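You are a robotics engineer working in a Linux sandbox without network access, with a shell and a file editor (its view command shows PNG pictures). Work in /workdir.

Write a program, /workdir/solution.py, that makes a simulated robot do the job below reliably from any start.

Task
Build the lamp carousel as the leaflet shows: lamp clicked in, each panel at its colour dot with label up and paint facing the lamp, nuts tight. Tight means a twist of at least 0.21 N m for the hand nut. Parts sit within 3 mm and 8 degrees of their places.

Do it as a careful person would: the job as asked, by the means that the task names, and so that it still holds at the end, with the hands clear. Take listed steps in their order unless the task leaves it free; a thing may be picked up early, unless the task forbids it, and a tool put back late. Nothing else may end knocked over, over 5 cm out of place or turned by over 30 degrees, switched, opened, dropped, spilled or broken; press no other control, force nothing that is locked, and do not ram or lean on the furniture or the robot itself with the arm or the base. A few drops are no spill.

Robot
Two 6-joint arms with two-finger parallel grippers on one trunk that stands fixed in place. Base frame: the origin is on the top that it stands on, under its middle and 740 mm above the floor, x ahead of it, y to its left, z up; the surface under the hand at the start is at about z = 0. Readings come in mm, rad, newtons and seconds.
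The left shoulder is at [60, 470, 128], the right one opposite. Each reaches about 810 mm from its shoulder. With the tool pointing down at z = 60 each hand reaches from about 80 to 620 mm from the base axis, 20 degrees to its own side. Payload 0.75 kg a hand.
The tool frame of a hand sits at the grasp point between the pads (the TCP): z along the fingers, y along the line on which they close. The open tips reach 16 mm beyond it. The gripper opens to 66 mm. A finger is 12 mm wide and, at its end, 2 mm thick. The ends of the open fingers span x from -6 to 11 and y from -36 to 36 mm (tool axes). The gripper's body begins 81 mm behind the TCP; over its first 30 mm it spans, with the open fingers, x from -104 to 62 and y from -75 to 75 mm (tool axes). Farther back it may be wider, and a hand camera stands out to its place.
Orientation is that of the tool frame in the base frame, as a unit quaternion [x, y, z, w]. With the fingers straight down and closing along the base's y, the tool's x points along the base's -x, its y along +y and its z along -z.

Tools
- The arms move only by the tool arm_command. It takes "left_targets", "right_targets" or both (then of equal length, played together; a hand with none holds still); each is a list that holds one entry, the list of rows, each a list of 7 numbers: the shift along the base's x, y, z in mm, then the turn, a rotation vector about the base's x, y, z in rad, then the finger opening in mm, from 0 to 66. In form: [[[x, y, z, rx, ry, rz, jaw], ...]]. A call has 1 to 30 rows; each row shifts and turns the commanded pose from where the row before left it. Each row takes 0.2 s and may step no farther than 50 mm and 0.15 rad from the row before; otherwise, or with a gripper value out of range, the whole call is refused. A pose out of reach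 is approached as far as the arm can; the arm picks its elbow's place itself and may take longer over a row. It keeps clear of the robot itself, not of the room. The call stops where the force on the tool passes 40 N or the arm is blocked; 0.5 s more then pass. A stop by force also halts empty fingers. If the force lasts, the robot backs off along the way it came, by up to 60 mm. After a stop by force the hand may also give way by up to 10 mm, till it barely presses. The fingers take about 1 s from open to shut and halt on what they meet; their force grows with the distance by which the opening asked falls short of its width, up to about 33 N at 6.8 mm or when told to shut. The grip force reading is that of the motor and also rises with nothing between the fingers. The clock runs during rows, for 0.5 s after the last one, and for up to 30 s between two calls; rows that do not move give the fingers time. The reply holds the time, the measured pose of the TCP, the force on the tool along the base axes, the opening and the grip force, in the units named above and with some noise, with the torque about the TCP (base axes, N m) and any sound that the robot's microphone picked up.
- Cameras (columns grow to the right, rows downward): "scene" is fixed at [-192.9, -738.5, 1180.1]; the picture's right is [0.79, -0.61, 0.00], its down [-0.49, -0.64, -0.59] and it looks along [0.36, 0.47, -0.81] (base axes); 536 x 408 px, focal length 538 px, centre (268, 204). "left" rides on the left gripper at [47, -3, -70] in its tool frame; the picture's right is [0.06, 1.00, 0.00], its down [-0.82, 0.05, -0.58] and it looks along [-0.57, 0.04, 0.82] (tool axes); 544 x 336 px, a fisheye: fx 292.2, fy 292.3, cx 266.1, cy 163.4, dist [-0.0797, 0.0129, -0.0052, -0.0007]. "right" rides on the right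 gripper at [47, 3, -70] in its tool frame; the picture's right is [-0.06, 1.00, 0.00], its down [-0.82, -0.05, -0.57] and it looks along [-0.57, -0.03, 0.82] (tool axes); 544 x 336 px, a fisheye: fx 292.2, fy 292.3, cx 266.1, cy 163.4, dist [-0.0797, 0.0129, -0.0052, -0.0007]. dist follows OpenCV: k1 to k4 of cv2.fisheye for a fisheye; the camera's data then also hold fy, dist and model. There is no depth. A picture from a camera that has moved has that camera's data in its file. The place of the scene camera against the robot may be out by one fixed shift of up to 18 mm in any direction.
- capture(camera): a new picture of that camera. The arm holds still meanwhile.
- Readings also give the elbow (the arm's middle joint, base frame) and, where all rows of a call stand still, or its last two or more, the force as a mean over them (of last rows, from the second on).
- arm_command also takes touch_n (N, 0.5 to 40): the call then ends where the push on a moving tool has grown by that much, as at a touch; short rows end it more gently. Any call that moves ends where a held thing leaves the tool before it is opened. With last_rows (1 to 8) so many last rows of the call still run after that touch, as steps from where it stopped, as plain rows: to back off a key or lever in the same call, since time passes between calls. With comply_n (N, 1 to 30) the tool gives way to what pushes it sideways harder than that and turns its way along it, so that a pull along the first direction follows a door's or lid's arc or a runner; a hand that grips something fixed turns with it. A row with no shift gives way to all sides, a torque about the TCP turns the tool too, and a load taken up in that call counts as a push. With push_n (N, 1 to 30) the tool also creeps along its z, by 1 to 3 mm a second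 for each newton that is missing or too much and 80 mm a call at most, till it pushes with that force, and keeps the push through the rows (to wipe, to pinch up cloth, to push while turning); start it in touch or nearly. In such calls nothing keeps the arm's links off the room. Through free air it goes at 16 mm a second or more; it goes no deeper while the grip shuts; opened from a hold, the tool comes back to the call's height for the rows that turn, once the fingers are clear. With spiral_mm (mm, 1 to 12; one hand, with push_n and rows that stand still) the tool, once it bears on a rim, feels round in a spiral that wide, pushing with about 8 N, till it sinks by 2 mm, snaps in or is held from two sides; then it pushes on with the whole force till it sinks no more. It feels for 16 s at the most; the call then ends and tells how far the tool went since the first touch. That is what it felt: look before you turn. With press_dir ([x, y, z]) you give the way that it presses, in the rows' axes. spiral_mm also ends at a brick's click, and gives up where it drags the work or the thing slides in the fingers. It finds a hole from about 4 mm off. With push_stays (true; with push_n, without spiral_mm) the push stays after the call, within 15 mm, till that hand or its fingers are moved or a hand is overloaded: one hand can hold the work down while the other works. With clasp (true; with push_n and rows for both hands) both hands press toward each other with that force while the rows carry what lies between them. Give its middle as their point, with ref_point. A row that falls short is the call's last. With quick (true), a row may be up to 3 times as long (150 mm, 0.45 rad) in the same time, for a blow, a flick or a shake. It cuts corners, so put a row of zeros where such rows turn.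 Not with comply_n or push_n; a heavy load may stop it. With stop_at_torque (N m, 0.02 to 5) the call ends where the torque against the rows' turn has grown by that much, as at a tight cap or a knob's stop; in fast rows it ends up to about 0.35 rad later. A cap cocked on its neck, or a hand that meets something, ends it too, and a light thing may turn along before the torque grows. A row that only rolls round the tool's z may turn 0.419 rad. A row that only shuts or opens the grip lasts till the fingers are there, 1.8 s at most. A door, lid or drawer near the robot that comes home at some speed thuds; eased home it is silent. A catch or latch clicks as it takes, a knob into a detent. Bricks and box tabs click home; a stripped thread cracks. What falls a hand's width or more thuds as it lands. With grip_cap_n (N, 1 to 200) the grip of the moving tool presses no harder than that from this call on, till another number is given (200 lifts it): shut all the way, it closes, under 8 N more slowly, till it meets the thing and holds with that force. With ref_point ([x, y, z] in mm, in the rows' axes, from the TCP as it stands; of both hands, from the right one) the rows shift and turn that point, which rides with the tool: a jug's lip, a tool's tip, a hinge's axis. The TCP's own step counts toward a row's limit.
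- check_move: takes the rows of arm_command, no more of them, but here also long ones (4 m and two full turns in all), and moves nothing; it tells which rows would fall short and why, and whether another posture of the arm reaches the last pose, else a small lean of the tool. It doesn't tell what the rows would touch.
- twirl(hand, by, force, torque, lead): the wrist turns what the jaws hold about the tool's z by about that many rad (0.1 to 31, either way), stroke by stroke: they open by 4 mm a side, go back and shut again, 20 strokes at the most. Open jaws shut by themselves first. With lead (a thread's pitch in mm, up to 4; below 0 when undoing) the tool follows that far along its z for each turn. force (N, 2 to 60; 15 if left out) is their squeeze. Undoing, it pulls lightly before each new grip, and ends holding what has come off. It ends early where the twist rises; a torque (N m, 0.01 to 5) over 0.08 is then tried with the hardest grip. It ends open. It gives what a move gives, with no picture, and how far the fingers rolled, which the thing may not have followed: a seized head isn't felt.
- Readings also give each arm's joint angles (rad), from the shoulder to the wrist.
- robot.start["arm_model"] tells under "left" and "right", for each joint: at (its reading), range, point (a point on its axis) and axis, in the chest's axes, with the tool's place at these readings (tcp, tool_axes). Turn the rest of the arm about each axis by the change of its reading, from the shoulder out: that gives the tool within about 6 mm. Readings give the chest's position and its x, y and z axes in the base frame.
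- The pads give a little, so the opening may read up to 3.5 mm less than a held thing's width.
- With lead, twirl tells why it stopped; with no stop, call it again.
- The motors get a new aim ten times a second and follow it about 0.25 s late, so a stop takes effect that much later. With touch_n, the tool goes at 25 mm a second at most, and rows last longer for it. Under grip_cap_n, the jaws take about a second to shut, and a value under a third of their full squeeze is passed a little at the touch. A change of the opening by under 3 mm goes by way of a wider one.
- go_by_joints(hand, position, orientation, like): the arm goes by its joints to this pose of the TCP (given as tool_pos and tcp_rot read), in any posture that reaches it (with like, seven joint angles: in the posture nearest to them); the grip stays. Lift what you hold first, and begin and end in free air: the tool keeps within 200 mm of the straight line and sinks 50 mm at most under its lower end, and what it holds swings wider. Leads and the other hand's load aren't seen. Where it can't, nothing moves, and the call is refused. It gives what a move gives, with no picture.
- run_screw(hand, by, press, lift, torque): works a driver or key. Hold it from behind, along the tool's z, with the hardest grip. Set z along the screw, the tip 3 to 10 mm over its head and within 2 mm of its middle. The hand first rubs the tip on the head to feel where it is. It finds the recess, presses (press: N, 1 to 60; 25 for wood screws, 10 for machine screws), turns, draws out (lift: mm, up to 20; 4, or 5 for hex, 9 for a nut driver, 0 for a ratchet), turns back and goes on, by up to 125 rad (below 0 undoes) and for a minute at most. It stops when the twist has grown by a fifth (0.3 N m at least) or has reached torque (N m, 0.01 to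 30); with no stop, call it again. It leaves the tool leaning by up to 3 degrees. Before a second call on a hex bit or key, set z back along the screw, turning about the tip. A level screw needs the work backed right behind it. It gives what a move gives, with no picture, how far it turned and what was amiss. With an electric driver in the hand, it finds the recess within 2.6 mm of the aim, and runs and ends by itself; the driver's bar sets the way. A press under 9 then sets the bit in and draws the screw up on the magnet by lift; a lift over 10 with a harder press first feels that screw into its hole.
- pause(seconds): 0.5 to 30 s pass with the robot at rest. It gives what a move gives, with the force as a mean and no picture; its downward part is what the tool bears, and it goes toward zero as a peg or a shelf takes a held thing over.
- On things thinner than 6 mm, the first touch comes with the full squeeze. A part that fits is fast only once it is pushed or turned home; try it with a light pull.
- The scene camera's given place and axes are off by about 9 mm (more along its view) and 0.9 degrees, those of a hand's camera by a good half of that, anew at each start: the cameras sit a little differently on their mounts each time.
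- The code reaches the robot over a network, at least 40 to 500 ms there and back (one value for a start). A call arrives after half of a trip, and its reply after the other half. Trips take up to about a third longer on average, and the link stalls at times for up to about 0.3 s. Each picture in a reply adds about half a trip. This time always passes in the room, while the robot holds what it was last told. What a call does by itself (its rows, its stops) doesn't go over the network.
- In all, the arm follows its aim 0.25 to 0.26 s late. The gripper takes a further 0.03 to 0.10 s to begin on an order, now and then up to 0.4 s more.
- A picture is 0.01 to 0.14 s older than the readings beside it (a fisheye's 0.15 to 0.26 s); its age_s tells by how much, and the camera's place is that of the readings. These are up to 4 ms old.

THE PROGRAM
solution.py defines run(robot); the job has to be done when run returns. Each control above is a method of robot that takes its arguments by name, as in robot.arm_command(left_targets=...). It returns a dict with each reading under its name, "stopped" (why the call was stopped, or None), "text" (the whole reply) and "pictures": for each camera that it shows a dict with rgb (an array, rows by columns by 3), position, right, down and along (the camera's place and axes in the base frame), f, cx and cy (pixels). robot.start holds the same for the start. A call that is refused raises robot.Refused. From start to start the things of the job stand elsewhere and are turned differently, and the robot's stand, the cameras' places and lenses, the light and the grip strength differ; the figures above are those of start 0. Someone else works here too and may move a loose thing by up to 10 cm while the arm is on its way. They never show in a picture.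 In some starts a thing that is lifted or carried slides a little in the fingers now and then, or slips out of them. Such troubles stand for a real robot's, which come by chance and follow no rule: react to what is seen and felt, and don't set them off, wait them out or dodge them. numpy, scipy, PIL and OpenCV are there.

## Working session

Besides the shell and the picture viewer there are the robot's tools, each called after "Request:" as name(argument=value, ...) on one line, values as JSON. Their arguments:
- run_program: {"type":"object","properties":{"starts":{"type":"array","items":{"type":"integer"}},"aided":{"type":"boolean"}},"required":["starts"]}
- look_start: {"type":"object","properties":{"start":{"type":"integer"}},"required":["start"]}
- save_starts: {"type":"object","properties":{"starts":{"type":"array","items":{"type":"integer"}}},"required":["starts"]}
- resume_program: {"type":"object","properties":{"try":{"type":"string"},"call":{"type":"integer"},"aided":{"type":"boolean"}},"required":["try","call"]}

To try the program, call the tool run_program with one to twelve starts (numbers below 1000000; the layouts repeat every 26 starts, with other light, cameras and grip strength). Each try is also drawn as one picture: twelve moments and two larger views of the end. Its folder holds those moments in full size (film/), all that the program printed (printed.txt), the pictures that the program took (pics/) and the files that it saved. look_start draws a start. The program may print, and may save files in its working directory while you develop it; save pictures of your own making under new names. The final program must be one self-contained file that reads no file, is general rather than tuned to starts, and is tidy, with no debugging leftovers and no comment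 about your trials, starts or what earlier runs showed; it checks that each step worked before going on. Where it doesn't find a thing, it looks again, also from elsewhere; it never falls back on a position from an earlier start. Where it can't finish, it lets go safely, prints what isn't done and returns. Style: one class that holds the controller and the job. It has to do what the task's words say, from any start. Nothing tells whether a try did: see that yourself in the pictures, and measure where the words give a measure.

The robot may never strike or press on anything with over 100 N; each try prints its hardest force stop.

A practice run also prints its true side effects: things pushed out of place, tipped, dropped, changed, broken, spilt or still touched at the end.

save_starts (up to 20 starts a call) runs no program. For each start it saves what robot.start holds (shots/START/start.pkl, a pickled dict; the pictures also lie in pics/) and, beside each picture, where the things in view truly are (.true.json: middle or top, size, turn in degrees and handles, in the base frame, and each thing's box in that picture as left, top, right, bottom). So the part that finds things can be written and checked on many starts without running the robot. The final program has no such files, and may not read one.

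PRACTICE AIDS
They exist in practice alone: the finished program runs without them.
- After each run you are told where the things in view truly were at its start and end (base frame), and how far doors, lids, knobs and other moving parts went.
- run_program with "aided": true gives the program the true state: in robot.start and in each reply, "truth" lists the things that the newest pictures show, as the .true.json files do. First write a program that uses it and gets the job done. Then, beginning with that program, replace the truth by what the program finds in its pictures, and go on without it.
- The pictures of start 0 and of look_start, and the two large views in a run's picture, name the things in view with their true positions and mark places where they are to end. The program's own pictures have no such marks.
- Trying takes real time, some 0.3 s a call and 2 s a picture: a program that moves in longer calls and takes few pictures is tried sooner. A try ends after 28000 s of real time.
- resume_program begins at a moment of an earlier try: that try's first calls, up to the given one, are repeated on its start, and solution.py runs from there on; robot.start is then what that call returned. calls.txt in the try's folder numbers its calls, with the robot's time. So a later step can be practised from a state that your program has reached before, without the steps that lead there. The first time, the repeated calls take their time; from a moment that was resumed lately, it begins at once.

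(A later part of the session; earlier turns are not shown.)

```bash
cd /workdir && cat src/d_core.py
```

```text
class Builder:
    """Keeps track of the arms and the parts, moves the arms, and does the job."""

    def __init__(self, robot):
        self.robot, self.rng = robot, np.random.default_rng(0)
        self.cov, self.things, self.arms = np.zeros((0, 0)), [], {}
        self.walls, self.base, self.stand, self.move, self.reply = UNSEEN_WALLS, None, None, None, robot.start
        self.clicked, self.fell_at, self.unseen, self.idling, self.misfits, self.to_do = False, None, 0, [], [], list(STEPS)
        for side in SHOULDER:
            tool = self.tool_reading(robot.start, side)
            joints = solve_joints(side, tool)[0]
            arm = self.arms[side] = Record(
                kind="hand", name=side, side=np.sign(SHOULDER[side][1]), index=self.new_states(ARM_SIGMA), errors=np.zeros(24),
                joints=joints, command=tool, in_step=False, lag=np.zeros(6), opening=robot.start[side + "_width"], jaw=66.0,
                held=None, hold=None, mat=MAT, mount=inverse(tool) @ self.camera_reading(robot.start["pictures"][side]))
            arm.camera = Record(kind="camera", parent=arm, local=arm.mount, index=self.new_states(MOUNT_SIGMA))
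        self.left, self.right = self.arms.values()

    # ------------------------------------------------------------ what is believed

    def new_states(self, sigma):
        count = len(self.cov)
        self.cov = np.pad(self.cov, (0, len(sigma)))
        self.cov[count:, count:] = np.diag(np.square(sigma))
        return slice(count, len(self.cov))

    def add(self, kind, local, sigma, parent=None, name=None):
        thing = Record(kind=kind, name=name or kind, parent=parent, local=local, index=self.new_states(sigma))
        self.things.append(thing)
        return thing

    def assume(self, thing, parent, local, sigma):
        """Forgets what was known of a thing's pose and gives it a new one."""
        thing.parent, thing.local = parent, local
        self.cov[thing.index] = self.cov[:, thing.index] = 0
        self.loosen(thing, spread(*sigma))

    def loosen(self, thing, doubt):
        self.cov[thing.index, thing.index] += doubt

    def attach(self, thing, parent):
        """Lets a thing ride with another one from now on."""
        frame, slopes = self.frame(thing), self.relative_slopes(thing, parent)
        thing.parent, thing.local = parent, inverse(self.frame(parent)) @ frame
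        self.cov[thing.index] = slopes @ self.cov
        self.cov[:, thing.index] = self.cov @ slopes.T

    def frame(self, thing):
        if thing is None:
            return np.eye(4)
        if thing.kind == "hand":
            return chain(thing.name, thing.joints, thing.errors)[-1]
        return self.frame(thing.parent) @ thing.local

    def relative(self, thing, other):
        return inverse(self.frame(other)) @ self.frame(thing)

    def slopes(self, thing):
        """How each error in the filter twists a thing, in the robot's base frame."""
        if thing is None:
            return np.zeros((6, len(self.cov)))
        if thing.kind == "hand":
            frames, out = chain(thing.name, thing.joints, thing.errors), self.slopes(None)
            out[:, thing.index] = np.hstack([adjoint(frames[0]), joint_twists(frames), adjoint(frames[2])[:, :3],
                                             adjoint(frames[3])[:, :3], adjoint(frames[7])])
            return out
        out = self.slopes(thing.parent)
        out[:, thing.index] += adjoint(self.frame(thing))
        return out

    def relative_slopes(self, thing, other):
        return adjoint(inverse(self.frame(thing))) @ (self.slopes(thing) - self.slopes(other))

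    def doubt(self, thing, other):
        """The covariance of a thing's pose against another's, in the thing's axes."""
        slopes = self.relative_slopes(thing, other)
        out = slopes @ self.cov @ slopes.T
        return (out + out.T) / 2 + np.diag(np.repeat([0.1, 0.001], 3) ** 2)

    def correct(self, thing, other, twist, news):
        """Takes in a finding, with information news, that has moved a thing by this twist against another."""
        prior, goal = self.doubt(thing, other), self.relative(thing, other) @ from_twist(twist)
        gain = np.linalg.solve(prior, self.relative_slopes(thing, other) @ self.cov).T
        for share in (1, 0.7):
            change = gain @ to_twist(inverse(self.relative(thing, other)) @ goal) * share
            for arm in self.arms.values():
                arm.errors = arm.errors + change[arm.index]
            for each in self.things + [self.left.camera, self.right.camera]:
                each.local = each.local @ from_twist(change[each.index])
            if length(twist[3:]) < 0.01:
                break
        self.cov -= gain @ (prior - np.linalg.inv(np.linalg.inv(prior) + news)) @ gain.T
        self.cov = (self.cov + self.cov.T) / 2

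    def constrain(self, thing, other, twist, slopes, sigma):
        """Takes in that these measures of a thing's twist against another should come out as those of the twist given."""
        weighted = np.atleast_2d(slopes) / np.reshape(sigma, (-1, 1))
        news = weighted.T @ weighted
        self.correct(thing, other, np.linalg.solve(np.linalg.inv(self.doubt(thing, other)) + news, news @ twist), news)

    def solids(self, skip=(), cameras=False):
        """Everything that takes up room, in the base frame; for cameras, everything that hides something."""
        out = [] if cameras else ROBOT_SOLIDS + self.walls
        for thing in self.things:
            if not any(thing is each for each in skip):
                out += placed(self.frame(thing), SOLIDS[thing.kind])
        for arm in self.arms.values():
            if not any(arm is each for each in skip):
                frames = chain(arm.name, arm.joints, arm.errors)
                out += placed(frames[7], hand_solids(arm.opening) + finger_solids(arm.opening)) + placed(frames[3], [drum(48, -40, 340)])
        return out

    # ------------------------------------------------------------ seeing

    @staticmethod
    def camera_reading(picture):
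        axes = np.array([picture["right"], picture["down"], picture["along"]]).T
        return pose(Rotation.from_matrix(axes).as_matrix(), picture["position"])

    def snap(self, arm):
        """A picture from a hand's camera, with the fingers masked."""
        picture = self.robot.capture(camera=arm.name)["pictures"][arm.name]
        arm.joints = solve_joints(arm.name, self.camera_reading(picture) @ inverse(arm.mount))[0]
        return self.prepare(arm, picture)

    def prepare(self, arm, picture):
        arm.mat = mat_colour(picture["rgb"], arm.mat)
        shot = develop(picture, arm.mat)
        shot.arm, shot.joints = arm, [each.joints for each in self.arms.values()]
        if arm.held is None and arm.opening > 15:
            self.see(shot, arm, 0.6)
        shot.free &= ~self.finger_mask(shot, arm.opening)
        if arm.opening > 60:
            arm.window = Record(lens=picture, free=shot.free)
        return shot

    def finger_mask(self, shot, opening):
        mask, back = np.zeros(shot.free.shape, np.uint8), inverse(shot.arm.camera.local)
        for side in (-1, 1):
            corners = np.array([(-28, 7.2, -55), (-11.3, 2.5, -9.5), (-2, 0, 16), (7.8, 0, 16), (7.8, 1.9, 16), (13.4, 14.1, -12), (17.5, 23.3, -33)])
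            outline = project(shot.lens, apply(back, (corners + opening / 2 * Y) * (1, side, 1)))
            border = shot.lens["cx"] + side * 400
            cv2.fillPoly(mask, [np.round(np.vstack([outline, (border, outline[-1, 1] - 28), (border, 500)])).astype(np.int32)], 1)
        return cv2.dilate(mask, np.ones((9, 9), np.uint8)) > 0

    def visible_edges(self, thing, camera, others):
        """The edges of a thing that a camera at this pose would have in its line of sight."""
        frame = self.frame(thing)
        eye = apply(inverse(frame), camera[:3, 3])
        edges = EDGES[thing.kind](eye)
        own = hidden(eye, edges[:, :3], SOLIDS[thing.kind], -2.2)
        return edges[~(own | hidden(camera[:3, 3], apply(frame, edges[:, :3]), others, 0.8))]

    def match(self, shot, thing, slack=0):
        """The best match of a thing's edges in a picture, or None if too little of it is in view."""
        camera = shot.arm.camera
        frame, prior = self.relative(thing, camera), self.doubt(thing, camera) + slack
        if thing.kind == "hand":
            edges = finger_edges(thing.opening)
        else:
            edges = self.visible_edges(thing, self.frame(camera), self.solids((thing, shot.arm), cameras=True))
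        edges = edges[in_view(shot, project(shot.lens, apply(frame, edges[:, :3])))]
        if len(edges) < 12:
            return None
        tries = [fine_match(shot, edges, frame, prior, twist, (3, 2, 2)) for twist in rough_matches(shot, edges, frame, prior, self.rng)]
        best = max(tries, key=lambda found: found.score)
        best.edges = edges
        return best

    def see(self, shot, thing, least=0.5, slack=None):
        """Corrects the filter by a thing in a picture, allowing for the slack if it fits much better so.

        Tells whether it was found, or None if too little of it is in view.
        """
        found = self.match(shot, thing)
        if found is None:
            return None
        if slack is not None and (found.share < 0.7 or found.surprise > 14):
            wider = self.match(shot, thing, slack)
            if wider.share > least + 0.05 and wider.surprise < 16 and wider.score > found.score + 7:
                self.loosen(thing, slack)
                found = wider
        if found.share < least or found.surprise > 30:
            return False if len(found.edges) > 25 else None
        self.correct(thing, shot.arm.camera, found.twist, found.news)
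        return True

    # ------------------------------------------------------------ moving

    @staticmethod
    def tool_reading(reply, side):
        return pose(Rotation.from_quat(reply[side + "_tcp_rot"]).as_matrix(), reply[side + "_tool_pos"])

    def read(self, reply):
        self.reply = reply
        self.clicked |= any(sound in str(reply.get("heard")) for sound in ("snap", "click"))
        for arm in self.arms.values():
            arm.opening = reply[arm.name + "_width"]
            self.set_joints(arm, solve_joints(arm.name, self.tool_reading(reply, arm.name))[0])

    def set_joints(self, arm, joints):
        """The farther an arm has moved, the less is known of its remaining error."""
        travel, arm.joints = length((joints - arm.joints) * (1.5, 1.5, 1, 1, 1, 0.4)), joints
        if travel > 0.004:
            keep, drift = np.exp(-0.02 - travel / 0.6), slice(arm.index.start + DRIFT.start, arm.index.stop)
            arm.errors[DRIFT] *= keep
            self.cov[drift] *= keep
            self.cov[:, drift] *= keep
            self.cov[drift, drift] += np.diag(ARM_SIGMA[DRIFT] ** 2) * (1 - keep ** 2)

    def send(self, arm, commands, free=True, **options):
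        """Commands a hand through these poses. In free air the outcome teaches how the joints lag."""
        rows = []
        for command in commands:
            last = rows[-1] if rows else arm.command
            twist = to_twist(inverse(last) @ within_reach(arm.name, command))
            count = 1 + int(max(length(twist[:3]) / 48, length(twist[3:]) / 0.145))
            rows += [last @ from_twist(twist * (k + 1) / count) for k in range(count)]
        for first in range(0, len(rows), 30):
            path, steps = [arm.command], []
            for row in rows[first:first + 30]:
                # The robot adds up rounded steps, so the same is done here.
                way = (row - path[-1])[:3, 3].round(1)
                turn = Rotation.from_matrix(row[:3, :3] @ path[-1][:3, :3].T).as_rotvec(degrees=True).round(2) * DEG
                path.append(pose(Rotation.from_rotvec(turn).as_matrix() @ path[-1][:3, :3], path[-1][:3, 3] + way))
                steps.append([*way.tolist(), *turn.tolist(), arm.jaw])
            before, arm.command = arm.joints, path[-1]
            self.read(self.robot.arm_command(**{arm.name + "_targets": [steps]}, **options))
            if self.reply["stopped"] or any("out of reach" in key for key in self.reply):
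                self.lose_commands()
                if arm.held and "left the tool" in str(self.reply["stopped"]):
                    self.lose(arm)
                raise RuntimeError(f"the {arm.name} arm stopped: {self.reply['stopped'] or 'out of reach'}")
            self.learn_lag(arm, before, solve_joints(arm.name, np.array(path))[0], np.array(steps)[:, 3:6].any(), free)

    def learn_lag(self, arm, joints, aims, turned, free):
        """Each joint trails its aim by its sag and its friction; what that doesn't explain is kept for the next short move."""
        sag, friction = trailing(arm.name, aims)
        arm.lag = arm.lag * (0 if turned else 0.83)
        for rest, width in zip(aims[1:] - sag[1:] - arm.lag, friction[1:]):
            joints = np.clip(joints, rest - width, rest + width)
        arm.lag += 0.6 * free * (joints - arm.joints)

    def lose_commands(self):
        """After a stop the robot's commands are the poses that it measured then, which are only roughly known."""
        for arm in self.arms.values():
            arm.command, arm.in_step = chain(arm.name, arm.joints + 0.5 * trailing(arm.name, arm.joints)[0])[-1], False

    def regain_command(self, arm):
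        """Once a hand is in free air, gives the robot its command as a whole pose, so that it is known again."""
        if not arm.in_step and self.room(arm, arm.joints, self.solids((arm, arm.held))) > 15:
            with suppress(self.robot.Refused):
                self.read(self.robot.go_by_joints(hand=arm.name, position=arm.command[:3, 3].tolist(),
                                                  orientation=Rotation.from_matrix(arm.command[:3, :3]).as_quat().tolist()))
                arm.in_step = not self.reply["stopped"]

    def slide(self, arm, way, point=(0, 0, 0), pace=12.0, free=True):
        """Shifts a point of the tool frame along a straight line."""
        count = max(2, int(np.ceil(length(way) / pace)))
        self.trace(arm, np.outer(np.arange(1, count + 1) / count, way), point, free)

    def trace(self, arm, offsets, point, free):
        """Leads a point of the tool frame through these offsets, without turning, making up for the joints' friction."""
        command, joints, commands = arm.command, arm.joints, []
        for target in apply(self.frame(arm), point) + offsets:
            frames = chain(arm.name, joints, arm.errors)
            place, twists = apply(frames[-1], point), joint_twists(frames)
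            effect = twists[:3] + np.cross(twists[3:].T, place).T
            step, (sag, friction) = target - place, trailing(arm.name, joints)
            for _ in range(2):
                command = pose(place=step) @ command
                aims = solve_joints(arm.name, pose(place=np.vstack([np.zeros(3), 0.01 * np.eye(3)])) @ command)[0]
                rest, slope = aims[0] - sag - 0.83 * arm.lag - joints, (aims[1:] - aims[0]).T / 0.01
                step = np.zeros(3)
                for _ in range(60):
                    lead = rest + slope @ step
                    change = lead - np.clip(lead, -friction, friction)
                    miss = target - place - effect @ change
                    if miss @ miss < 0.1 ** 2:
                        break
                    step = np.clip(step + 0.7 * miss, -20, 20)
            command, joints = pose(place=step) @ command, joints + change
            commands.append(command)
        self.send(arm, commands + [command], free)

    def push(self, arm, way, pace=3.0):
        """Shifts only the command, so that the arm presses with about a newton for each mm that it can't follow."""
        count = max(1, int(np.ceil(length(way) / pace)))
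        self.send(arm, [pose(place=way * (k + 1) / count) @ arm.command for k in range(count)], free=False)

    def settle(self, arm, goal, point=(0, 0, 0), within=0.5, tries=5):
        """Brings a point of the tool frame to a place. The height counts less."""
        for _ in range(tries):
            miss = goal - apply(self.frame(arm), point)
            if length(miss * (1, 1, 0.3)) < within:
                break
            self.slide(arm, miss, point)
            if length(miss) > 6.5 and (goal - apply(self.frame(arm), point)) @ miss > 0.85 * miss @ miss:
                raise RuntimeError(f"something is in the way of the {arm.name} hand")

    def set_jaw(self, arm, jaw, force=200):
        arm.jaw = float(np.clip(jaw, 0, 66))
        self.send(arm, [arm.command], free=False, grip_cap_n=force)

    def joints_for(self, arm, tools):
        """The joint readings at which the hand truly has these poses, and how far from its limits the arm is then."""
        guess = tools
        for _ in range(3):
            joints = solve_joints(arm.name, guess)[0]
            guess = tools @ inverse(chain(arm.name, joints, arm.errors)[-1]) @ chain(arm.name, joints)[-1]
        joints, stretch = solve_joints(arm.name, guess)
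        return joints, np.minimum(stretch - 4, 100 * np.minimum(joints - JOINT_LOW, JOINT_HIGH - joints).min(-1))

    def room(self, arm, joints, solids, opening=None, load=None):
        """The least gap between a hand, with its forearm and the balls that it carries, and the solids."""
        opening = max(arm.jaw, arm.opening * bool(arm.held)) if opening is None else opening
        own = np.vstack([finger_balls(opening), balls(hand_solids(opening))] + ([] if load is None else [load]))
        frames = chain(arm.name, joints, arm.errors)
        centres = np.concatenate([apply(frames[7], own[:, :3]), apply(frames[3], np.outer((150, 200, 250, 300), Z))], -2)
        return clearance(centres, np.r_[own[:, 3], [45] * 4], solids)

    def travel(self, arm, tool, optional=False):
        """Takes a hand to a pose through free air. Unless that is optional, the other arm makes way. Tells whether there was a way."""
        self.regain_command(arm)
        path = self.route(arm, tool)
        if path is None and not optional and self.park(self.other(arm), optional=True):
            path = self.route(arm, tool)
        if path is None:
            if optional:
                return False
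            self.misfits.append((arm.name, tool))
            raise RuntimeError(f"the {arm.name} arm has no free way")
        steps = []
        for a, b in zip(path, path[1:]):
            fine = np.linspace(a, b, 60)
            tools = chain(arm.name, fine)[-1]
            turns = Rotation.from_matrix(tools[1:, :3, :3] @ np.swapaxes(tools[:-1, :3, :3], 1, 2)).magnitude()
            effort = np.r_[0, np.cumsum(np.maximum(length(np.diff(tools[:, :3, 3], axis=0)) / 30, turns / 0.1))] + np.arange(60) * 1e-6
            count = int(effort[-1]) + 3
            done = np.cumsum(np.minimum(1, (np.minimum(np.arange(count), np.arange(count)[::-1]) + 1) / 2.5))
            leg = np.interp(done / done[-1] * effort[-1], effort, np.linspace(0, 1, 60))[:, None] * (b - a) + a
            sag, friction = trailing(arm.name, leg)
            steps.append(leg + sag + friction * np.clip((b - a) / 0.004, -1, 1))
        self.send(arm, chain(arm.name, np.vstack(steps + [steps[-1][-1:]]))[-1])
        self.regain_command(arm)
        return True

    def route(self, arm, tool):
        """A chain of free straight legs in joint space, found by growing a tree of legs from each end; or None."""
        start, (goal, reach), solids = arm.joints, self.joints_for(arm, tool), self.solids((arm, arm.held))
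        load = balls(placed(arm.held.local, SOLIDS[arm.held.kind])) if arm.held else None
        if min(reach, self.room(arm, goal, self.solids((arm, *self.things)), load=load)) < -3:
            return None
        ends, weights = np.array([start, goal]), np.array([550, 500, 400, 250, 250, 90])
        end_tools, end_room = chain(arm.name, ends, arm.errors)[-1], self.room(arm, ends, solids, load=load)

        def free_share(a, b):
            """How much of a leg keeps the margin, which is narrower near the ends."""
            shares = np.linspace(0, 1, int(length((a - b) * weights) / 9) + 3)[1:]
            for part in np.array_split(shares, 1 + len(shares) // 16):
                joints = a + part[:, None] * (b - a)
                tools = chain(arm.name, joints, arm.errors)[-1]
                away = length((tools[:, None, :3, 3] - end_tools[:, :3, 3]) * (1, 1, 0.15))
                need = np.minimum(margin, (end_room - 1.5 + margin / 130 * away).min(1))
                clear = (self.room(arm, joints, solids, load=load) > need) & (steepness(tools) > -0.1)
                if not clear.all():
                    return max(part[clear.argmin()] - 2 * shares[0], 0)
            return 1

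        def grow(tree, target):
            path = min(tree, key=lambda each: length((each[-1] - target) * weights))
            share = free_share(path[-1], target)
            if share > 0:
                path = path + [path[-1] + share * (target - path[-1])]
                tree.append(path)
            return path, share

        def shortened(path):
            for k in range(len(path) - 2, 0, -1):
                if free_share(path[k - 1], path[k + 1]) == 1:
                    del path[k]
            return path

        for margin, count in ((22, 80), (12, 160), (6, 400)):
            if free_share(start, goal) == 1:
                return ends
            trees = [[start]], [[goal]]
            for k, target in enumerate(self.waypoints(arm, ends, count)):
                path = grow(trees[k % 2], target)[0]
                rest, share = grow(trees[1 - k % 2], path[-1])
                if share == 1:
                    path = shortened(shortened(path + rest[-2::-1]))
                    return path[::-1] if k % 2 else path
        return None

    def waypoints(self, arm, ends, count):
        """Postures to try on the way: above and behind each of the two ends in turn, then random ones."""
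        lifts = [shift(0, 0, up) @ chain(arm.name, ends)[-1] @ shift(0, 0, -back) for up, back in ((30, 0), (70, 0), (120, 0), (0, 60), (170, 0))]
        share, size = np.clip(self.rng.uniform(-0.7, 1.7, (count, 1)), 0, 1), self.rng.uniform(0.2, 1, (count, 1))
        tools = chain(arm.name, ends[0] + share * (ends[1] - ends[0]))[-1]
        inward = unit((SHOULDER[arm.name] - tools[:, :3, 3]) * (1, 1, 0))
        offsets = size * (self.rng.normal(size=(count, 3)) * 70 + 190 * Z + inward * self.rng.uniform(-40, 200, (count, 1)))
        joints = solve_joints(arm.name, np.vstack([*lifts, pose(place=offsets) @ tools]))[0]
        joints[-count:] += size * self.rng.normal(size=(count, 6)) * (0, 0, 0, 0.2, 0.25, 0.3)
        return np.clip(joints, np.maximum(JOINT_LOW, (-9, -9, 0.55, -9, -9, -9)), JOINT_HIGH)
```

```bash
cd /workdir && head -c 29000 src/e_hands.py
```

```text
    # ------------------------------------------------------------ choosing grips and views

    def other(self, arm):
        return self.right if arm is self.left else self.left

    def merit(self, arm, tools, rise, opening, solids):
        """How comfortable each tool pose is, also when drawn back or raised; below zero it is of no use."""
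        flat = tools.reshape(-1, 4, 4)
        joints, margin = self.joints_for(arm, np.array([flat, flat @ shift(0, 0, -HOVER), shift(0, 0, rise) @ flat]))
        margin, room = margin.min(0), np.zeros(len(flat))
        room[(margin > 0) & (steepness(flat) > 0)] = 12
        for postures in joints:
            good = np.flatnonzero(room > 1.5)
            if len(good):
                room[good] = np.minimum(room[good], self.room(arm, postures[good], solids, opening))
        out = np.sqrt(np.clip(margin / 30, 0, 1)) * (abs(room) / 12) ** 0.7 * (1 - 0.03 * joints[0, :, 5] ** 2) * (1 - 0.1 * joints[0, :, 3] ** 2)
        for side, tool in self.misfits:
            out *= 1 - 0.8 * (side == arm.name) * np.exp(-(((flat - tool)[:, :3] * (2, 2, 2, 0.015)) ** 2).sum((1, 2)))
        return np.where(room > 1.5, out, -1).reshape(tools.shape[:-2])

    def seat_merit(self, arm, thing, seat, options=None):
        """The merit of each of these grips, or of the usual ones, for each turn of a part that sits in a seat."""
        hold = HOLDS[thing.kind]
        options = hold.grips if options is None else options
        tools = self.frame(seat.parent) @ seat.local @ hold.turns[:, None] @ options @ shift(0, 0, -seat.slack)
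        merit = self.merit(arm, tools, seat.gates[0] + 8, min(hold.opening, hold.width + 10), self.solids((thing, self.left, self.right)))
        return merit * np.exp(-(np.arccos(np.clip(-options[:, 2, 2], -1, 1)) / seat.lean) ** 2)

    def plan(self, thing, seat, stops=(), least=0.25):
        """The next move that brings a part to a seat, by way of one of the stops if need be."""
        hold = HOLDS[thing.kind]
        upright = hold.grips[:, 2, 2] ** 2 * np.where(hold.grips[:, 2, 0] > 0.01, 0.9, 1)

        def merits(place):
            return [self.seat_merit(arm, thing, place) for arm in self.arms.values()]

        def lifting(frame, place):
            return merits(seat_on(None, frame, place.gates[0] + 10, slack=place.slack))

        def hop(start, end, place):
            moves = []
            for arm, here, there in zip(self.arms.values(), start, end):
                merit = np.maximum(here.max(0), 0) * np.maximum(there.max(0), 0) * upright
                best = merit.argmax()
                moves.append(Record(merit=merit[best], arm=arm, hold=hold, grip=hold.turns[here[:, best].argmax()] @ hold.grips[best], seat=place))
            return max(moves, key=lambda move: move.merit)

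        start, end = lifting(self.frame(thing), thing.seat), merits(seat)
        moves = [hop(start, end, seat)]
        for stop in stops if moves[0].merit < least else ():
            middle = lifting(self.frame(stop.parent) @ stop.local, stop)
            moves.append(hop(start, middle, stop))
            moves[-1].merit = 0.6 * min(moves[-1].merit, hop(middle, end, seat).merit)
        return max(moves, key=lambda move: move.merit)

    def destination(self, move, seats):
        """The seat that a part in the hand can go to with the grip as it truly is, the first one for choice, or None."""
        thing, usual, grip = move.arm.held, HOLDS[move.arm.held.kind], inverse(move.arm.held.local)
        if length(apply(grip, PINCH) - apply(move.grip, PINCH)) < 7 and length(grip[2, :3] - move.grip[2, :3]) < 0.15:
            if move.seat:
                return move.seat
            grip = move.grip
        if move.hold.width != usual.width or apply(grip, PINCH)[2] < apply(usual.grips[0], PINCH)[2] - 25:
            return None
        merits = [self.seat_merit(move.arm, thing, seat, grip[None]).max() * (0.4 if k else 1) for k, seat in enumerate(seats)]
        return seats[np.argmax(merits)] if max(merits) > 1e-3 else None

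    def expected_news(self, arm, thing, camera, solids):
        """What a picture from this camera pose would tell about a thing."""
        edges, frame = self.visible_edges(thing, camera, solids), inverse(camera) @ self.frame(thing)
        edges = edges[in_view(arm.window, project(arm.window.lens, apply(frame, edges[:, :3])))]
        if len(edges) < 15:
            return np.zeros((6, 6))
        _, normals, slope = edge_geometry(arm.window, edges, frame)
        return edge_news(slope, normals, np.full(len(edges), 0.5), np.zeros(len(edges)))[0]

    def viewpoints(self, arm, point, solids, near=140, far=280):
        """Tool poses in free air from which the camera has a point in view, the nearest first."""
        found = np.zeros((0, 4, 4))
        for _ in range(8):
            yaw, lean, off, aside, distance = self.rng.uniform((-np.pi, -0.2, 0.25, -0.2, near), (np.pi, 1.1, 0.65, 0.2, far), (500, 5)).T
            target = arm.camera.local[:3, 3] + distance[:, None] * unit(np.c_[-np.sin(off), aside, np.cos(off)])
            tools = pose(place=point) @ pointing(yaw, lean) @ pose(place=-target)
            joints, margin = self.joints_for(arm, tools)
            good = (margin > 8) & (abs(joints[:, 5]) < 2.2) & (abs(joints[:, 3]) < 1.6)
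            if good.any():
                found = np.vstack([found, tools[good][self.room(arm, joints[good], solids, 66) > 24]])
            if len(found) > 20:
                break
        return found[np.argsort(length((found @ arm.camera.local)[:, :3, 3] - point))]

    def watch(self, arm, thing, anchor, room_for=()):
        """Takes a hand to a new place, where its camera tells most about the foot of a thing against another one."""
        frame, prior = self.frame(thing), self.doubt(thing, anchor) + np.diag(np.repeat([1, 0.01], 3) ** 2)
        tools = self.viewpoints(arm, frame[:3, 3], self.solids((arm,)) + list(room_for))
        tools = tools[np.unique((np.linspace(0, 1, 24, endpoint=False) ** 1.5 * len(tools)).astype(int))[:len(tools)]]
        hiding = [self.solids((arm, each), cameras=True) for each in (thing, anchor)]
        carry, costs = adjoint(self.relative(anchor, thing)), []
        for camera in tools @ arm.camera.local:
            own, frames = (self.expected_news(arm, each, camera, solids) for each, solids in zip((thing, anchor), hiding))
            own *= clarity(thing.kind, apply(inverse(frame), camera[:3, 3])) * min(1, length((camera - self.frame(arm.camera))[:3, 3]) / 90) ** 3
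            vague = np.diag(np.repeat([3, 0.02], 3) ** -2.0)
            noise = np.linalg.inv(own + 1e-4 * vague) + carry @ np.linalg.inv(frames + vague) @ carry.T
            left = prior - prior @ np.linalg.solve(prior + noise, prior)
            costs.append(np.diag(left) @ (1, 1, 0.3, 900, 900, 900 * (len(HOLDS[thing.kind].turns) < 24)))
        return any(self.visit(arm, tool) for tool in tools[np.argsort(costs)[:4]])

    def visit(self, arm, tool):
        """Takes a hand to a viewpoint and gets empty fingers out of the picture. Tells whether there was a way."""
        arrived = self.travel(arm, tool, optional=True)
        if arrived and arm.held is None and arm.jaw < 60:
            self.set_jaw(arm, 66)
        return arrived

    def park(self, arm, optional=False):
        """Takes a hand back towards its own shoulder, high above the work. Tells whether it has moved."""
        tool = shift(250, arm.side * 370, 290) @ pointing(-arm.side * 0.5, 0)
        return length(self.frame(arm)[:3, 3] - tool[:3, 3]) > 20 and self.travel(arm, tool, optional)

    def hold_up(self, arm, height, axis, way):
        """Holds a part over the middle of the table, with one of its axes turned some way, for the other hand to look at."""
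        yaw, lean, roll = self.rng.uniform((0.5, 0, -3), (2, 1.3, 3), (200, 3)).T
        tools = shift(290, arm.side * 60, height) @ pointing(-arm.side * yaw, lean) @ spin(2, roll)
        frames, merit = tools @ arm.held.local, self.merit(arm, tools, 0, arm.opening, self.solids((arm.held, self.left, self.right)))
        merit *= np.exp(3 * frames[:, :3, :3] @ axis @ way) * self.gaps_under(arm.held, frames).clip(0)
        self.park(self.other(arm))
        self.travel(arm, tools[merit.argmax()])

    # ------------------------------------------------------------ taking and putting

    def servo(self, arm, goal, point, look, near, turn_within):
        """Moves and looks until a hand is near the pose that goal() gives, best of all at one point of its tool frame."""
        for step in range(5):
            tool = goal()
            miss = length((apply(tool, point) - apply(self.frame(arm), point)) * (1, 1, 0.4))
            if miss > 20 or step < 3 and length(to_twist(inverse(self.frame(arm)) @ tool)[3:]) > turn_within:
                self.travel(arm, tool)
            elif step and miss < near:
                return
            self.settle(arm, apply(tool, point), point, near / 2, 2)
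            look()

    def locate(self, arm, thing):
        """Finds a thing in a new picture. It may have been shifted a little, or what it stands in may have."""
        shot = self.snap(arm)
        if thing.seat.slack or thing is self.other(arm).held:
            found = self.see(shot, thing, 0.45, tumbled(thing.kind, 4, 0.04))
        elif thing.parent is None:
            found = self.see(shot, thing, 0.5, SHIFTED + (thing.kind == "nut") * spread(0, 0, 0, 0, 0, 0.25))
        else:
            under = None if thing.kind == "nut" else self.see(shot, thing.parent, 0.45, SHIFTED)
            found = self.see(shot, thing, 0.45)
            if under is not None:
                found = under
            elif found is False:
                self.loosen(thing.parent, SHIFTED)
                found = self.see(shot, thing, 0.6)
        if not found:
            raise RuntimeError(f"the {thing.name} isn't where it was")

    def approach(self, thing, move):
        """Brings the open fingers round a thing, or as far round a fallen one as the table lets them."""
        arm, blocked = move.arm, thing.seat.slack > 0 and thing.parent is None
        arm.hold, arm.jaw = move.hold, float(move.hold.opening)
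        self.servo(arm, lambda: self.frame(thing) @ move.grip @ shift(0, 0, -HOVER), PINCH, lambda: self.locate(arm, thing), 8, 1.5 * DEG)
        for back, within in ((22, 3), (thing.seat.slack + 1, 0.8)) if blocked else ((22, 3), (7, 2), (0, 0.8)):
            self.settle(arm, apply(self.frame(thing) @ move.grip, PINCH - back * Z), PINCH, within, 4)
        if blocked:
            self.slide(arm, apply(self.frame(thing) @ move.grip, PINCH) - apply(self.frame(arm), PINCH), PINCH, 4, False)

    def shut_on(self, arm, thing, force):
        self.set_jaw(arm, 0, force)
        if not self.feels(arm):
            raise RuntimeError(f"the fingers missed the {thing.name}")

    def take(self, thing, move):
        self.approach(thing, move)
        self.shut_on(move.arm, thing, move.hold.force)
        self.grasped(move.arm, thing)
        self.settle(move.arm, apply(self.frame(move.arm), PINCH) + (thing.seat.gates[0] + self.headroom(thing)) * Z, PINCH, 2, 2)
        self.check_load(move.arm, self.snap(move.arm))

    @staticmethod
    def headroom(thing):
        """How high a held part is carried over things. It may slide down, and droop if it is held far from its middle."""
        return 20 + 0.25 * length(apply(inverse(thing.local), PINCH)[:2])

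    @staticmethod
    def feels(arm):
        return max(arm.hold.width - 5, 0.8) < arm.opening < arm.hold.width + 3

    def grasped(self, arm, thing):
        """The fingers have centred a part between them, and turned it to lie along their pads."""
        arm.held, self.unseen, thin = thing, 0, arm.hold.width < 5
        self.attach(thing, arm)
        pinch, across = apply(inverse(thing.local), PINCH), thing.local[1, :3]
        middle = pinch * (0, thin, 1) + 85 * unit(pinch * (1, 1, 0)) * (thing.kind == "ring")
        self.loosen(thing, self.play(arm, 0.6, 1.5, 0.012, 0.03) + (thing.kind == "nut") * spread(1, 1, 1, 0, 0, 0.1))
        axes = [Z] + [np.cross(Z, X if thin else unit(middle * (1, 1, 0)))] * (thin or thing.kind == "ring")
        slopes = np.array([np.r_[across, np.cross(middle, across)]] + [np.r_[0, 0, 0, np.cross(axis, across)] for axis in axes])
        miss = np.array([apply(thing.local, middle)[1]] + [axis @ across for axis in axes])
        self.constrain(thing, arm, np.linalg.lstsq(slopes, -miss, rcond=None)[0], slopes, [0.25] + [0.003 if thin else 0.012] * len(axes))

    def centre(self, arm):
        """Forgets what pictures have told of a held part, in case one of them was misread."""
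        self.assume(arm.held, arm, arm.held.local, np.zeros(6))
        self.loosen(arm.held, tumbled(arm.held.kind, 2, 0.02))
        self.grasped(arm, arm.held)

    @staticmethod
    def play(arm, along, across, pitch, roll):
        """Doubt about a held part: shifts along and across the pads, and turns within them and against them."""
        if arm.hold.width < 5:
            across, roll = 0.15 * min(across, 1.5), 0.15 * min(roll, 0.03)
        about = adjoint(inverse(arm.held.local) @ pose(place=PINCH))
        return about @ spread(along, across, along, roll, pitch, roll) @ about.T

    def notice_slide(self, arm, shot):
        """Looks whether a long part has slid down in the fingers, which only its ends show, and not when it is seen edge-on."""
        if MIDDLE[arm.held.kind] < 50 or shot.arm is arm and arm.hold.width < 5:
            return
        down = np.r_[-self.frame(arm.held)[2, :3], 0, 0, 0]
        slack = 10 ** 2 * np.outer(down, down) + self.play(arm, 1, 0.2, 0.02, 0.003)
        here, lower = self.match(shot, arm.held), self.match(shot, arm.held, slack)
        if here and lower.share > 0.6 and lower.score > here.score + 5 and lower.twist @ down > 3:
            self.note("SLID", arm.held.name, round(lower.twist @ down, 1))
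            self.loosen(arm.held, slack)

    def check_load(self, arm, shot):
        """Finds a held part in a picture. It may have slid or swung, which for a small one only the nearer camera can tell."""
        if not self.feels(arm):
            raise RuntimeError(f"the {arm.held.name} has slipped out")
        self.loosen(arm.held, self.play(arm, 0.15, 0.1, 0.002, 0.001))
        self.notice_slide(arm, shot)
        near = shot.arm is arm or arm.held.kind not in SQUAT
        for least, slack in SLIPS if near else SLIPS[:1]:
            found = self.see(shot, arm.held, least, self.play(arm, *slack) if near else None)
            if found is not False:
                break
        self.unseen = 0 if found else self.unseen + (found is False)
        if self.unseen: self.note("UNSEEN", self.unseen, arm.held.name)
        if self.unseen > 3:
            raise RuntimeError(f"the {arm.held.name} doesn't show in the hand")

    def look_over(self, arm, seat, lookers):
        """Finds a held part and what it is to go on in new pictures."""
        found = []
        for looker in lookers:
            shot = self.snap(looker)
            if seat.parent is not None:
                found.append(self.see(shot, seat.parent, 0.45, SHIFTED))
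            if seat.parent is not None and arm.held.kind == "nut":
                found.append(self.see(shot, *self.named("ring")))
            self.check_load(arm, shot)
        if False in found and not any(found):
            raise RuntimeError(f"the {seat.parent.name} isn't where it was")

    def put(self, arm, seat):
        """Lets the part in a hand down into a seat while the other hand watches. Returns its pose there."""
        thing, helper = arm.held, self.other(arm)
        local = seat.local @ HOLDS[thing.kind].turns[self.seat_merit(arm, thing, seat, inverse(thing.local)[None]).argmax()]

        def goal(height):
            return self.frame(seat.parent) @ shift(0, 0, height) @ local @ inverse(thing.local)

        def aim(gate, views):
            for view in range(views):
                if view == 0 or np.linalg.eigvalsh(self.doubt(thing, seat.parent)[:2, :2])[-1] > 0.5 ** 2:
                    self.watch(helper, thing, seat.parent, placed(goal(0), SWEEP if thing.kind == "nut" else hand_solids(arm.opening)))
                    self.look_over(arm, seat, [helper])
            self.servo(arm, lambda: goal(gate + 5), thing.local[:3, 3], lambda: self.look_over(arm, seat, (arm, helper)), 2.5, DEG)

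        if not self.travel(arm, goal(seat.gates[0] + self.headroom(thing)), optional=True):
            self.travel(arm, goal(seat.gates[0] + self.headroom(thing) / 2))
        self.look_over(arm, seat, [arm])
        if seat.parent is None:
            self.lower(arm, local, seat, 12, 0)
            return local
        for gate, end in zip(seat.gates, [height + 8 for height in seat.gates[1:]] + [0]):
            for attempt, feeler in enumerate(FEELERS):
                if attempt % 6 == 5:
                    self.centre(arm)
                aim(gate, 2 * (attempt == 0 or attempt % 3 == 2))
                aimed = local @ shift(*feeler, 0)
                self.settle(arm, apply(self.frame(seat.parent) @ aimed, (gate + 3) * Z), thing.local[:3, 3], 0.45)
                passed = self.lower(arm, aimed, seat, gate, end)
                if self.bites(arm) if thing.kind == "nut" else passed and (end or self.is_down(arm, aimed, seat)):
                    break
                self.loosen(thing, self.play(arm, 0.7, 0.2, 0.01, 0.003))
                self.slide(arm, (gate + 6 - self.height_over(thing, seat)) * Z, thing.local[:3, 3], free=False)
            else:
                raise RuntimeError(f"the {thing.name} doesn't go in")
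        return local

    def height_over(self, thing, seat):
        return (inverse(seat.local) @ self.relative(thing, seat.parent))[2, 3]

    def lower(self, arm, local, seat, gate, end):
        """Lets a part down past a gate, in steps so short that it only leans where it catches. Tells whether it got down."""
        thing = arm.held
        for height in [level for level in (gate - 3, gate - 8, gate - 17, gate - 45, gate - 85) if level > end + 2] + [end]:
            lever = 0.7 * (gate - height) * Z
            point = apply(thing.local, lever)
            for _ in range(2):
                self.slide(arm, apply(self.frame(seat.parent) @ local, lever + height * Z) - apply(self.frame(arm), point), point, 6, False)
                self.note("lower", height, to_twist(inverse(local) @ self.relative(thing, seat.parent)) * np.repeat([1, 1 / DEG], 3), self.reply[arm.name + "_contact_force"])
                if self.height_over(thing, seat) < height + {0: seat.near, gate - 3: 5}.get(height, 3):
                    break
            else:
                return False
        return True

    def is_down(self, arm, local, seat):
        """Looks whether a part has truly gone down, and not just slid up in the fingers, and helps it on."""
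        for _ in range(3):
            self.loosen(arm.held, self.play(arm, 0.7, 0.2, 0.005, 0.003))
            self.look_over(arm, seat, (arm, self.other(arm)))
            self.note("down?", to_twist(inverse(local) @ self.relative(arm.held, seat.parent)) * np.repeat([1, 1 / DEG], 3))
            if self.unseen > 1 or length(self.relative(arm.held, seat.parent)[:2, 2]) > 7 * DEG:
                break
            if self.height_over(arm.held, seat) < seat.near:
                return True
            if not self.lower(arm, local, seat, 0, 0):
                break
        return False

    def release(self, arm, seat, local):
        """Lets go of a part. A panel is first held loosely until it has come to rest."""
        thing = arm.held
        if thing.kind == "panel":
            self.set_jaw(arm, LOOSELY)
            self.send(arm, [arm.command] * 6, free=False)
        self.set_jaw(arm, min(arm.hold.opening, arm.hold.width + 10))
        arm.held, thing.seat = None, seat
        self.assume(thing, seat.parent, local, (0.6, 0.6, 0.6, 0.01, 0.02, 0.015) if seat.parent else (2, 2, 0.02, 1e-4, 1e-4, 0.2 if thing.kind == "nut" else 0.03))
        self.slide(arm, -35 * self.frame(arm)[:3, 2], PINCH)

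    def leans(self, panel):
        """Tells whether a panel leans in its slot, from pictures that show it nearly edge-on."""
        slot, scores = self.frame(self.base) @ panel.seat.local, np.zeros(len(STANCES))
        edges = apply(slot, lattice([0], (-25, 25), (60, 90, 118)))

        def liking(eye):
            way = unit(apply(inverse(slot), eye) - 80 * Z)
            return 0.15 * (way[0] > 0) - 2 * abs(abs(way[0]) - 0.3) - abs(way[2] - 0.55) - hidden(eye, edges, solids).mean()

        def suppose(stance):
            self.assume(panel, self.base, panel.seat.local @ stance, (0.4, 0.6, 0.3, 0.003, 0.003, 0.008))

        for _ in range(4):
            solids = self.solids((panel, self.left, self.right), cameras=True)
            shot = self.look_at(apply(slot, 55 * Z), 170, 280, liking)
            for k, stance in enumerate(STANCES if self.see(shot, self.base, 0.45) else ()):
                suppose(stance)
                if found := self.match(shot, panel):
                    scores[k] += (found.fits - 0.5) @ found.edges[:, 2] / 120 - 0.2 * found.surprise
            self.note("STANCE", panel.name, scores.round(1), "way", unit(apply(inverse(slot), self.camera_of(shot)[:3, 3]) - 80 * Z))
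            if scores.max() > max(np.median(scores) + 10, 0):
                break
        suppose(STANCES[scores.argmax()])
        self.real(panel)
        return scores[0] <= max(4, *scores[1:])

    def stand_upright(self, panel):
        """Nudges a panel that leans with loosely closed fingers, each time a little farther against its lean, until it stands."""
        goal = panel.seat.local
        for _ in range(7):
            if not self.leans(panel):
                return
            goal = goal @ shift(-10 * panel.seat.local[:3, 0] @ panel.local[:3, 2], 0, 0)
            move = self.plan(panel, panel.seat)
            self.note("STRAIGHTEN", panel.name, move.arm.name, round(move.merit, 3), "lean", round(np.arccos(-move.grip[2, 2] * 0.99999) / DEG))
            if move.merit <= 0:
                break
            self.park(self.other(move.arm))
            self.approach(panel, move)
            self.set_jaw(move.arm, LOOSELY)
            self.settle(move.arm, apply(self.frame(self.base) @ goal @ move.grip, PINCH), PINCH, 0.8)
            move.arm.held = panel
            self.release(move.arm, panel.seat, panel.seat.local)
        print(f"The {panel.name} may still lean in its slot.")

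    # ------------------------------------------------------------ screwing

    def roll(self, arm, angle, down=0.0, lead=0.0):
        """Turns a hand about its own axis while it goes down and its joints' aims change by lead. Returns the wrist's twist."""
        start, shares = chain(arm.name, solve_joints(arm.name, arm.command)[0] + lead)[-1], np.linspace(0, 1, 2 + int(abs(angle) / 0.144))[1:]
        self.send(arm, start @ shift(0, 0, down * shares) @ spin(2, angle * shares), free=False)
        self.note("roll", round(angle, 2), "T", self.reply[arm.name + "_torque"], "F", self.reply[arm.name + "_contact_force"], "w", arm.opening, "lag6", round(solve_joints(arm.name, arm.command)[0][5] - arm.joints[5], 3), "nut in tool", [apply(self.relative(each, arm), 11 * Z).round(1) for each in self.named("nut") if length(self.relative(each, arm)[:3, 3]) < 50])
        return -arm.command[:3, 2] @ self.reply[arm.name + "_torque"]

    def wrist_range(self, arm, limit):
        """The angles between which a hand that stands over the carousel can roll freely."""
        angles, now = np.linspace(-limit - 0.2, limit + 0.2, 25), np.clip(arm.joints[5], -limit, limit)
        room = self.room(arm, arm.joints + np.outer(angles - arm.joints[5], np.eye(6)[5]), self.solids((arm, arm.held, *self.family(self.base))))
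        ends = angles[(room < 8) | (abs(angles) > limit + 0.1)]
        return max(ends[ends < now], default=now - 0.2) + 0.2, min(ends[ends > now], default=now + 0.2) - 0.2

    def holds_fast(self, arm):
        """Tries with a light pull whether a part that the hand presses down has become fast. If so, the hand eases off."""
        pressing, height = arm.command, self.frame(arm)[2, 3]
        self.slide(arm, 5 * Z, PINCH, free=False)
        self.note("PULL", round(self.frame(arm)[2, 3] - height, 1), self.reply[arm.name + "_contact_force"])
        if self.frame(arm)[2, 3] > height + 0.7:
            return False
        self.send(arm, [pressing @ shift(0, 0, -2.5)], free=False)
        return True

    def bites(self, arm):
        """Gives a nut that rests on its rod a first turn. Tells whether the thread holds it."""
        arm.held.turned = min(2.6, self.wrist_range(arm, 2.75)[1] - arm.joints[5])
        self.roll(arm, arm.held.turned, 2.5)
        if self.holds_fast(arm):
            return True
        self.roll(arm, -arm.held.turned)
        return False

    def regrip(self, arm, nut, wrist, force):
        """Lets go of a nut on its rod, turns the wrist back to an angle and grips the nut again."""
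        self.set_jaw(arm, 38)
        lean = length(self.frame(arm)[:2, 2])
        over_ring = apply(self.frame(arm), 16 * Z)[2] - 35 * lean - RING_TOP
        if over_ring < 3.5:
            self.slide(arm, (6 - over_ring) * Z, SPINDLE, free=False)
            nut.eased = 0
        self.roll(arm, wrist - arm.joints[5], 0, nut.eased)
        nut.eased = 0
        self.loosen(nut, spread(0, 0, 0.2, 0, 0, 0.15))
        self.loosen(self.base, 0.1 * SHIFTED)
        self.locate(arm, nut)
        for _ in range(2):
            miss = apply(self.frame(nut), (11 + 12 * lean) * Z) - apply(self.frame(arm), SPINDLE)
            if length(miss * (1, 1, 0.8)) > 1.8:
                self.slide(arm, miss, SPINDLE)
        self.shut_on(arm, nut, force)

    def turn_nut(self, arm, nut, angle):
        """Turns a nut with the big joints at ease, so that they give way to any side. Returns the twist."""
        lead = (solve_joints(arm.name, arm.command)[0] - arm.joints - trailing(arm.name, arm.joints)[0]) * (1, 1, 1, 0, 0, 0)
        twist = self.roll(arm, angle, LEAD * angle * (nut.turned < RUN_DOWN), -lead)
        nut.eased += lead
        nut.turned += angle
        nut.local = nut.local @ spin(2, -angle)
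        nut.local[2, 3] = THREAD_START - LEAD * min(nut.turned, RUN_DOWN)
        return twist

    def tighten(self, arm, nut, limit, twists):
        """Turns a nut on in short steps, but not so far that it works out of the fingers. Tells whether it is tight."""
        start = self.relative(nut, arm)[:2, 3]
        while arm.joints[5] < limit and length(self.relative(nut, arm)[:2, 3] - start) < 2.5 and arm.opening > arm.hold.width - 0.7:
            twists.append(self.turn_nut(arm, nut, 0.25) - np.median(self.idling))
            self.note("TWISTS", np.round(twists, 2), "grip", self.reply[arm.name + "_gripper_force"])
            if twists[-1] > 1.6 * TIGHT or sum(np.array(twists) > 1.1 * TIGHT) > 3:
                return True
        return False

    def screw_down(self, nut, move):
        """Runs a nut down with a light grip, then turns it on in short steps with the hardest one until it is tight."""
        away = length(self.relative(nut, move.arm)[:3, 3]) > 40
        move = self.plan(nut, nut.seat) if away else move
        arm = move.arm
        self.park(self.other(arm))
        if away:
            self.approach(nut, move)
        (low, high), nut.eased = self.wrist_range(arm, 2.15), 0
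        if high - low < 1:
            raise RuntimeError("the hand has no room to turn the nut")
        while nut.turned < RUN_DOWN - 0.5:
            angle = min(high - low, RUN_DOWN - 0.3 - nut.turned)
            self.regrip(arm, nut, np.clip(-angle / 2, low, high - angle), 20)
            self.idling.append(self.turn_nut(arm, nut, angle))
        twists = [0]
        for _ in range(6):
            self.regrip(arm, nut, np.clip(-1.2, low, high - 1), 200)
            if self.tighten(arm, nut, high, twists):
                break
        self.set_jaw(arm, 38)
        self.slide(arm, -35 * self.frame(arm)[:3, 2], PINCH)
        if max(twists) < 1.1 * TIGHT:
            raise RuntimeError("the nut doesn't get tight")
        self.loosen(nut, spread(0, 0, 0.2, 0, 0, 0.2))
        self.locate(arm, nut)
        self.real(nut)
```

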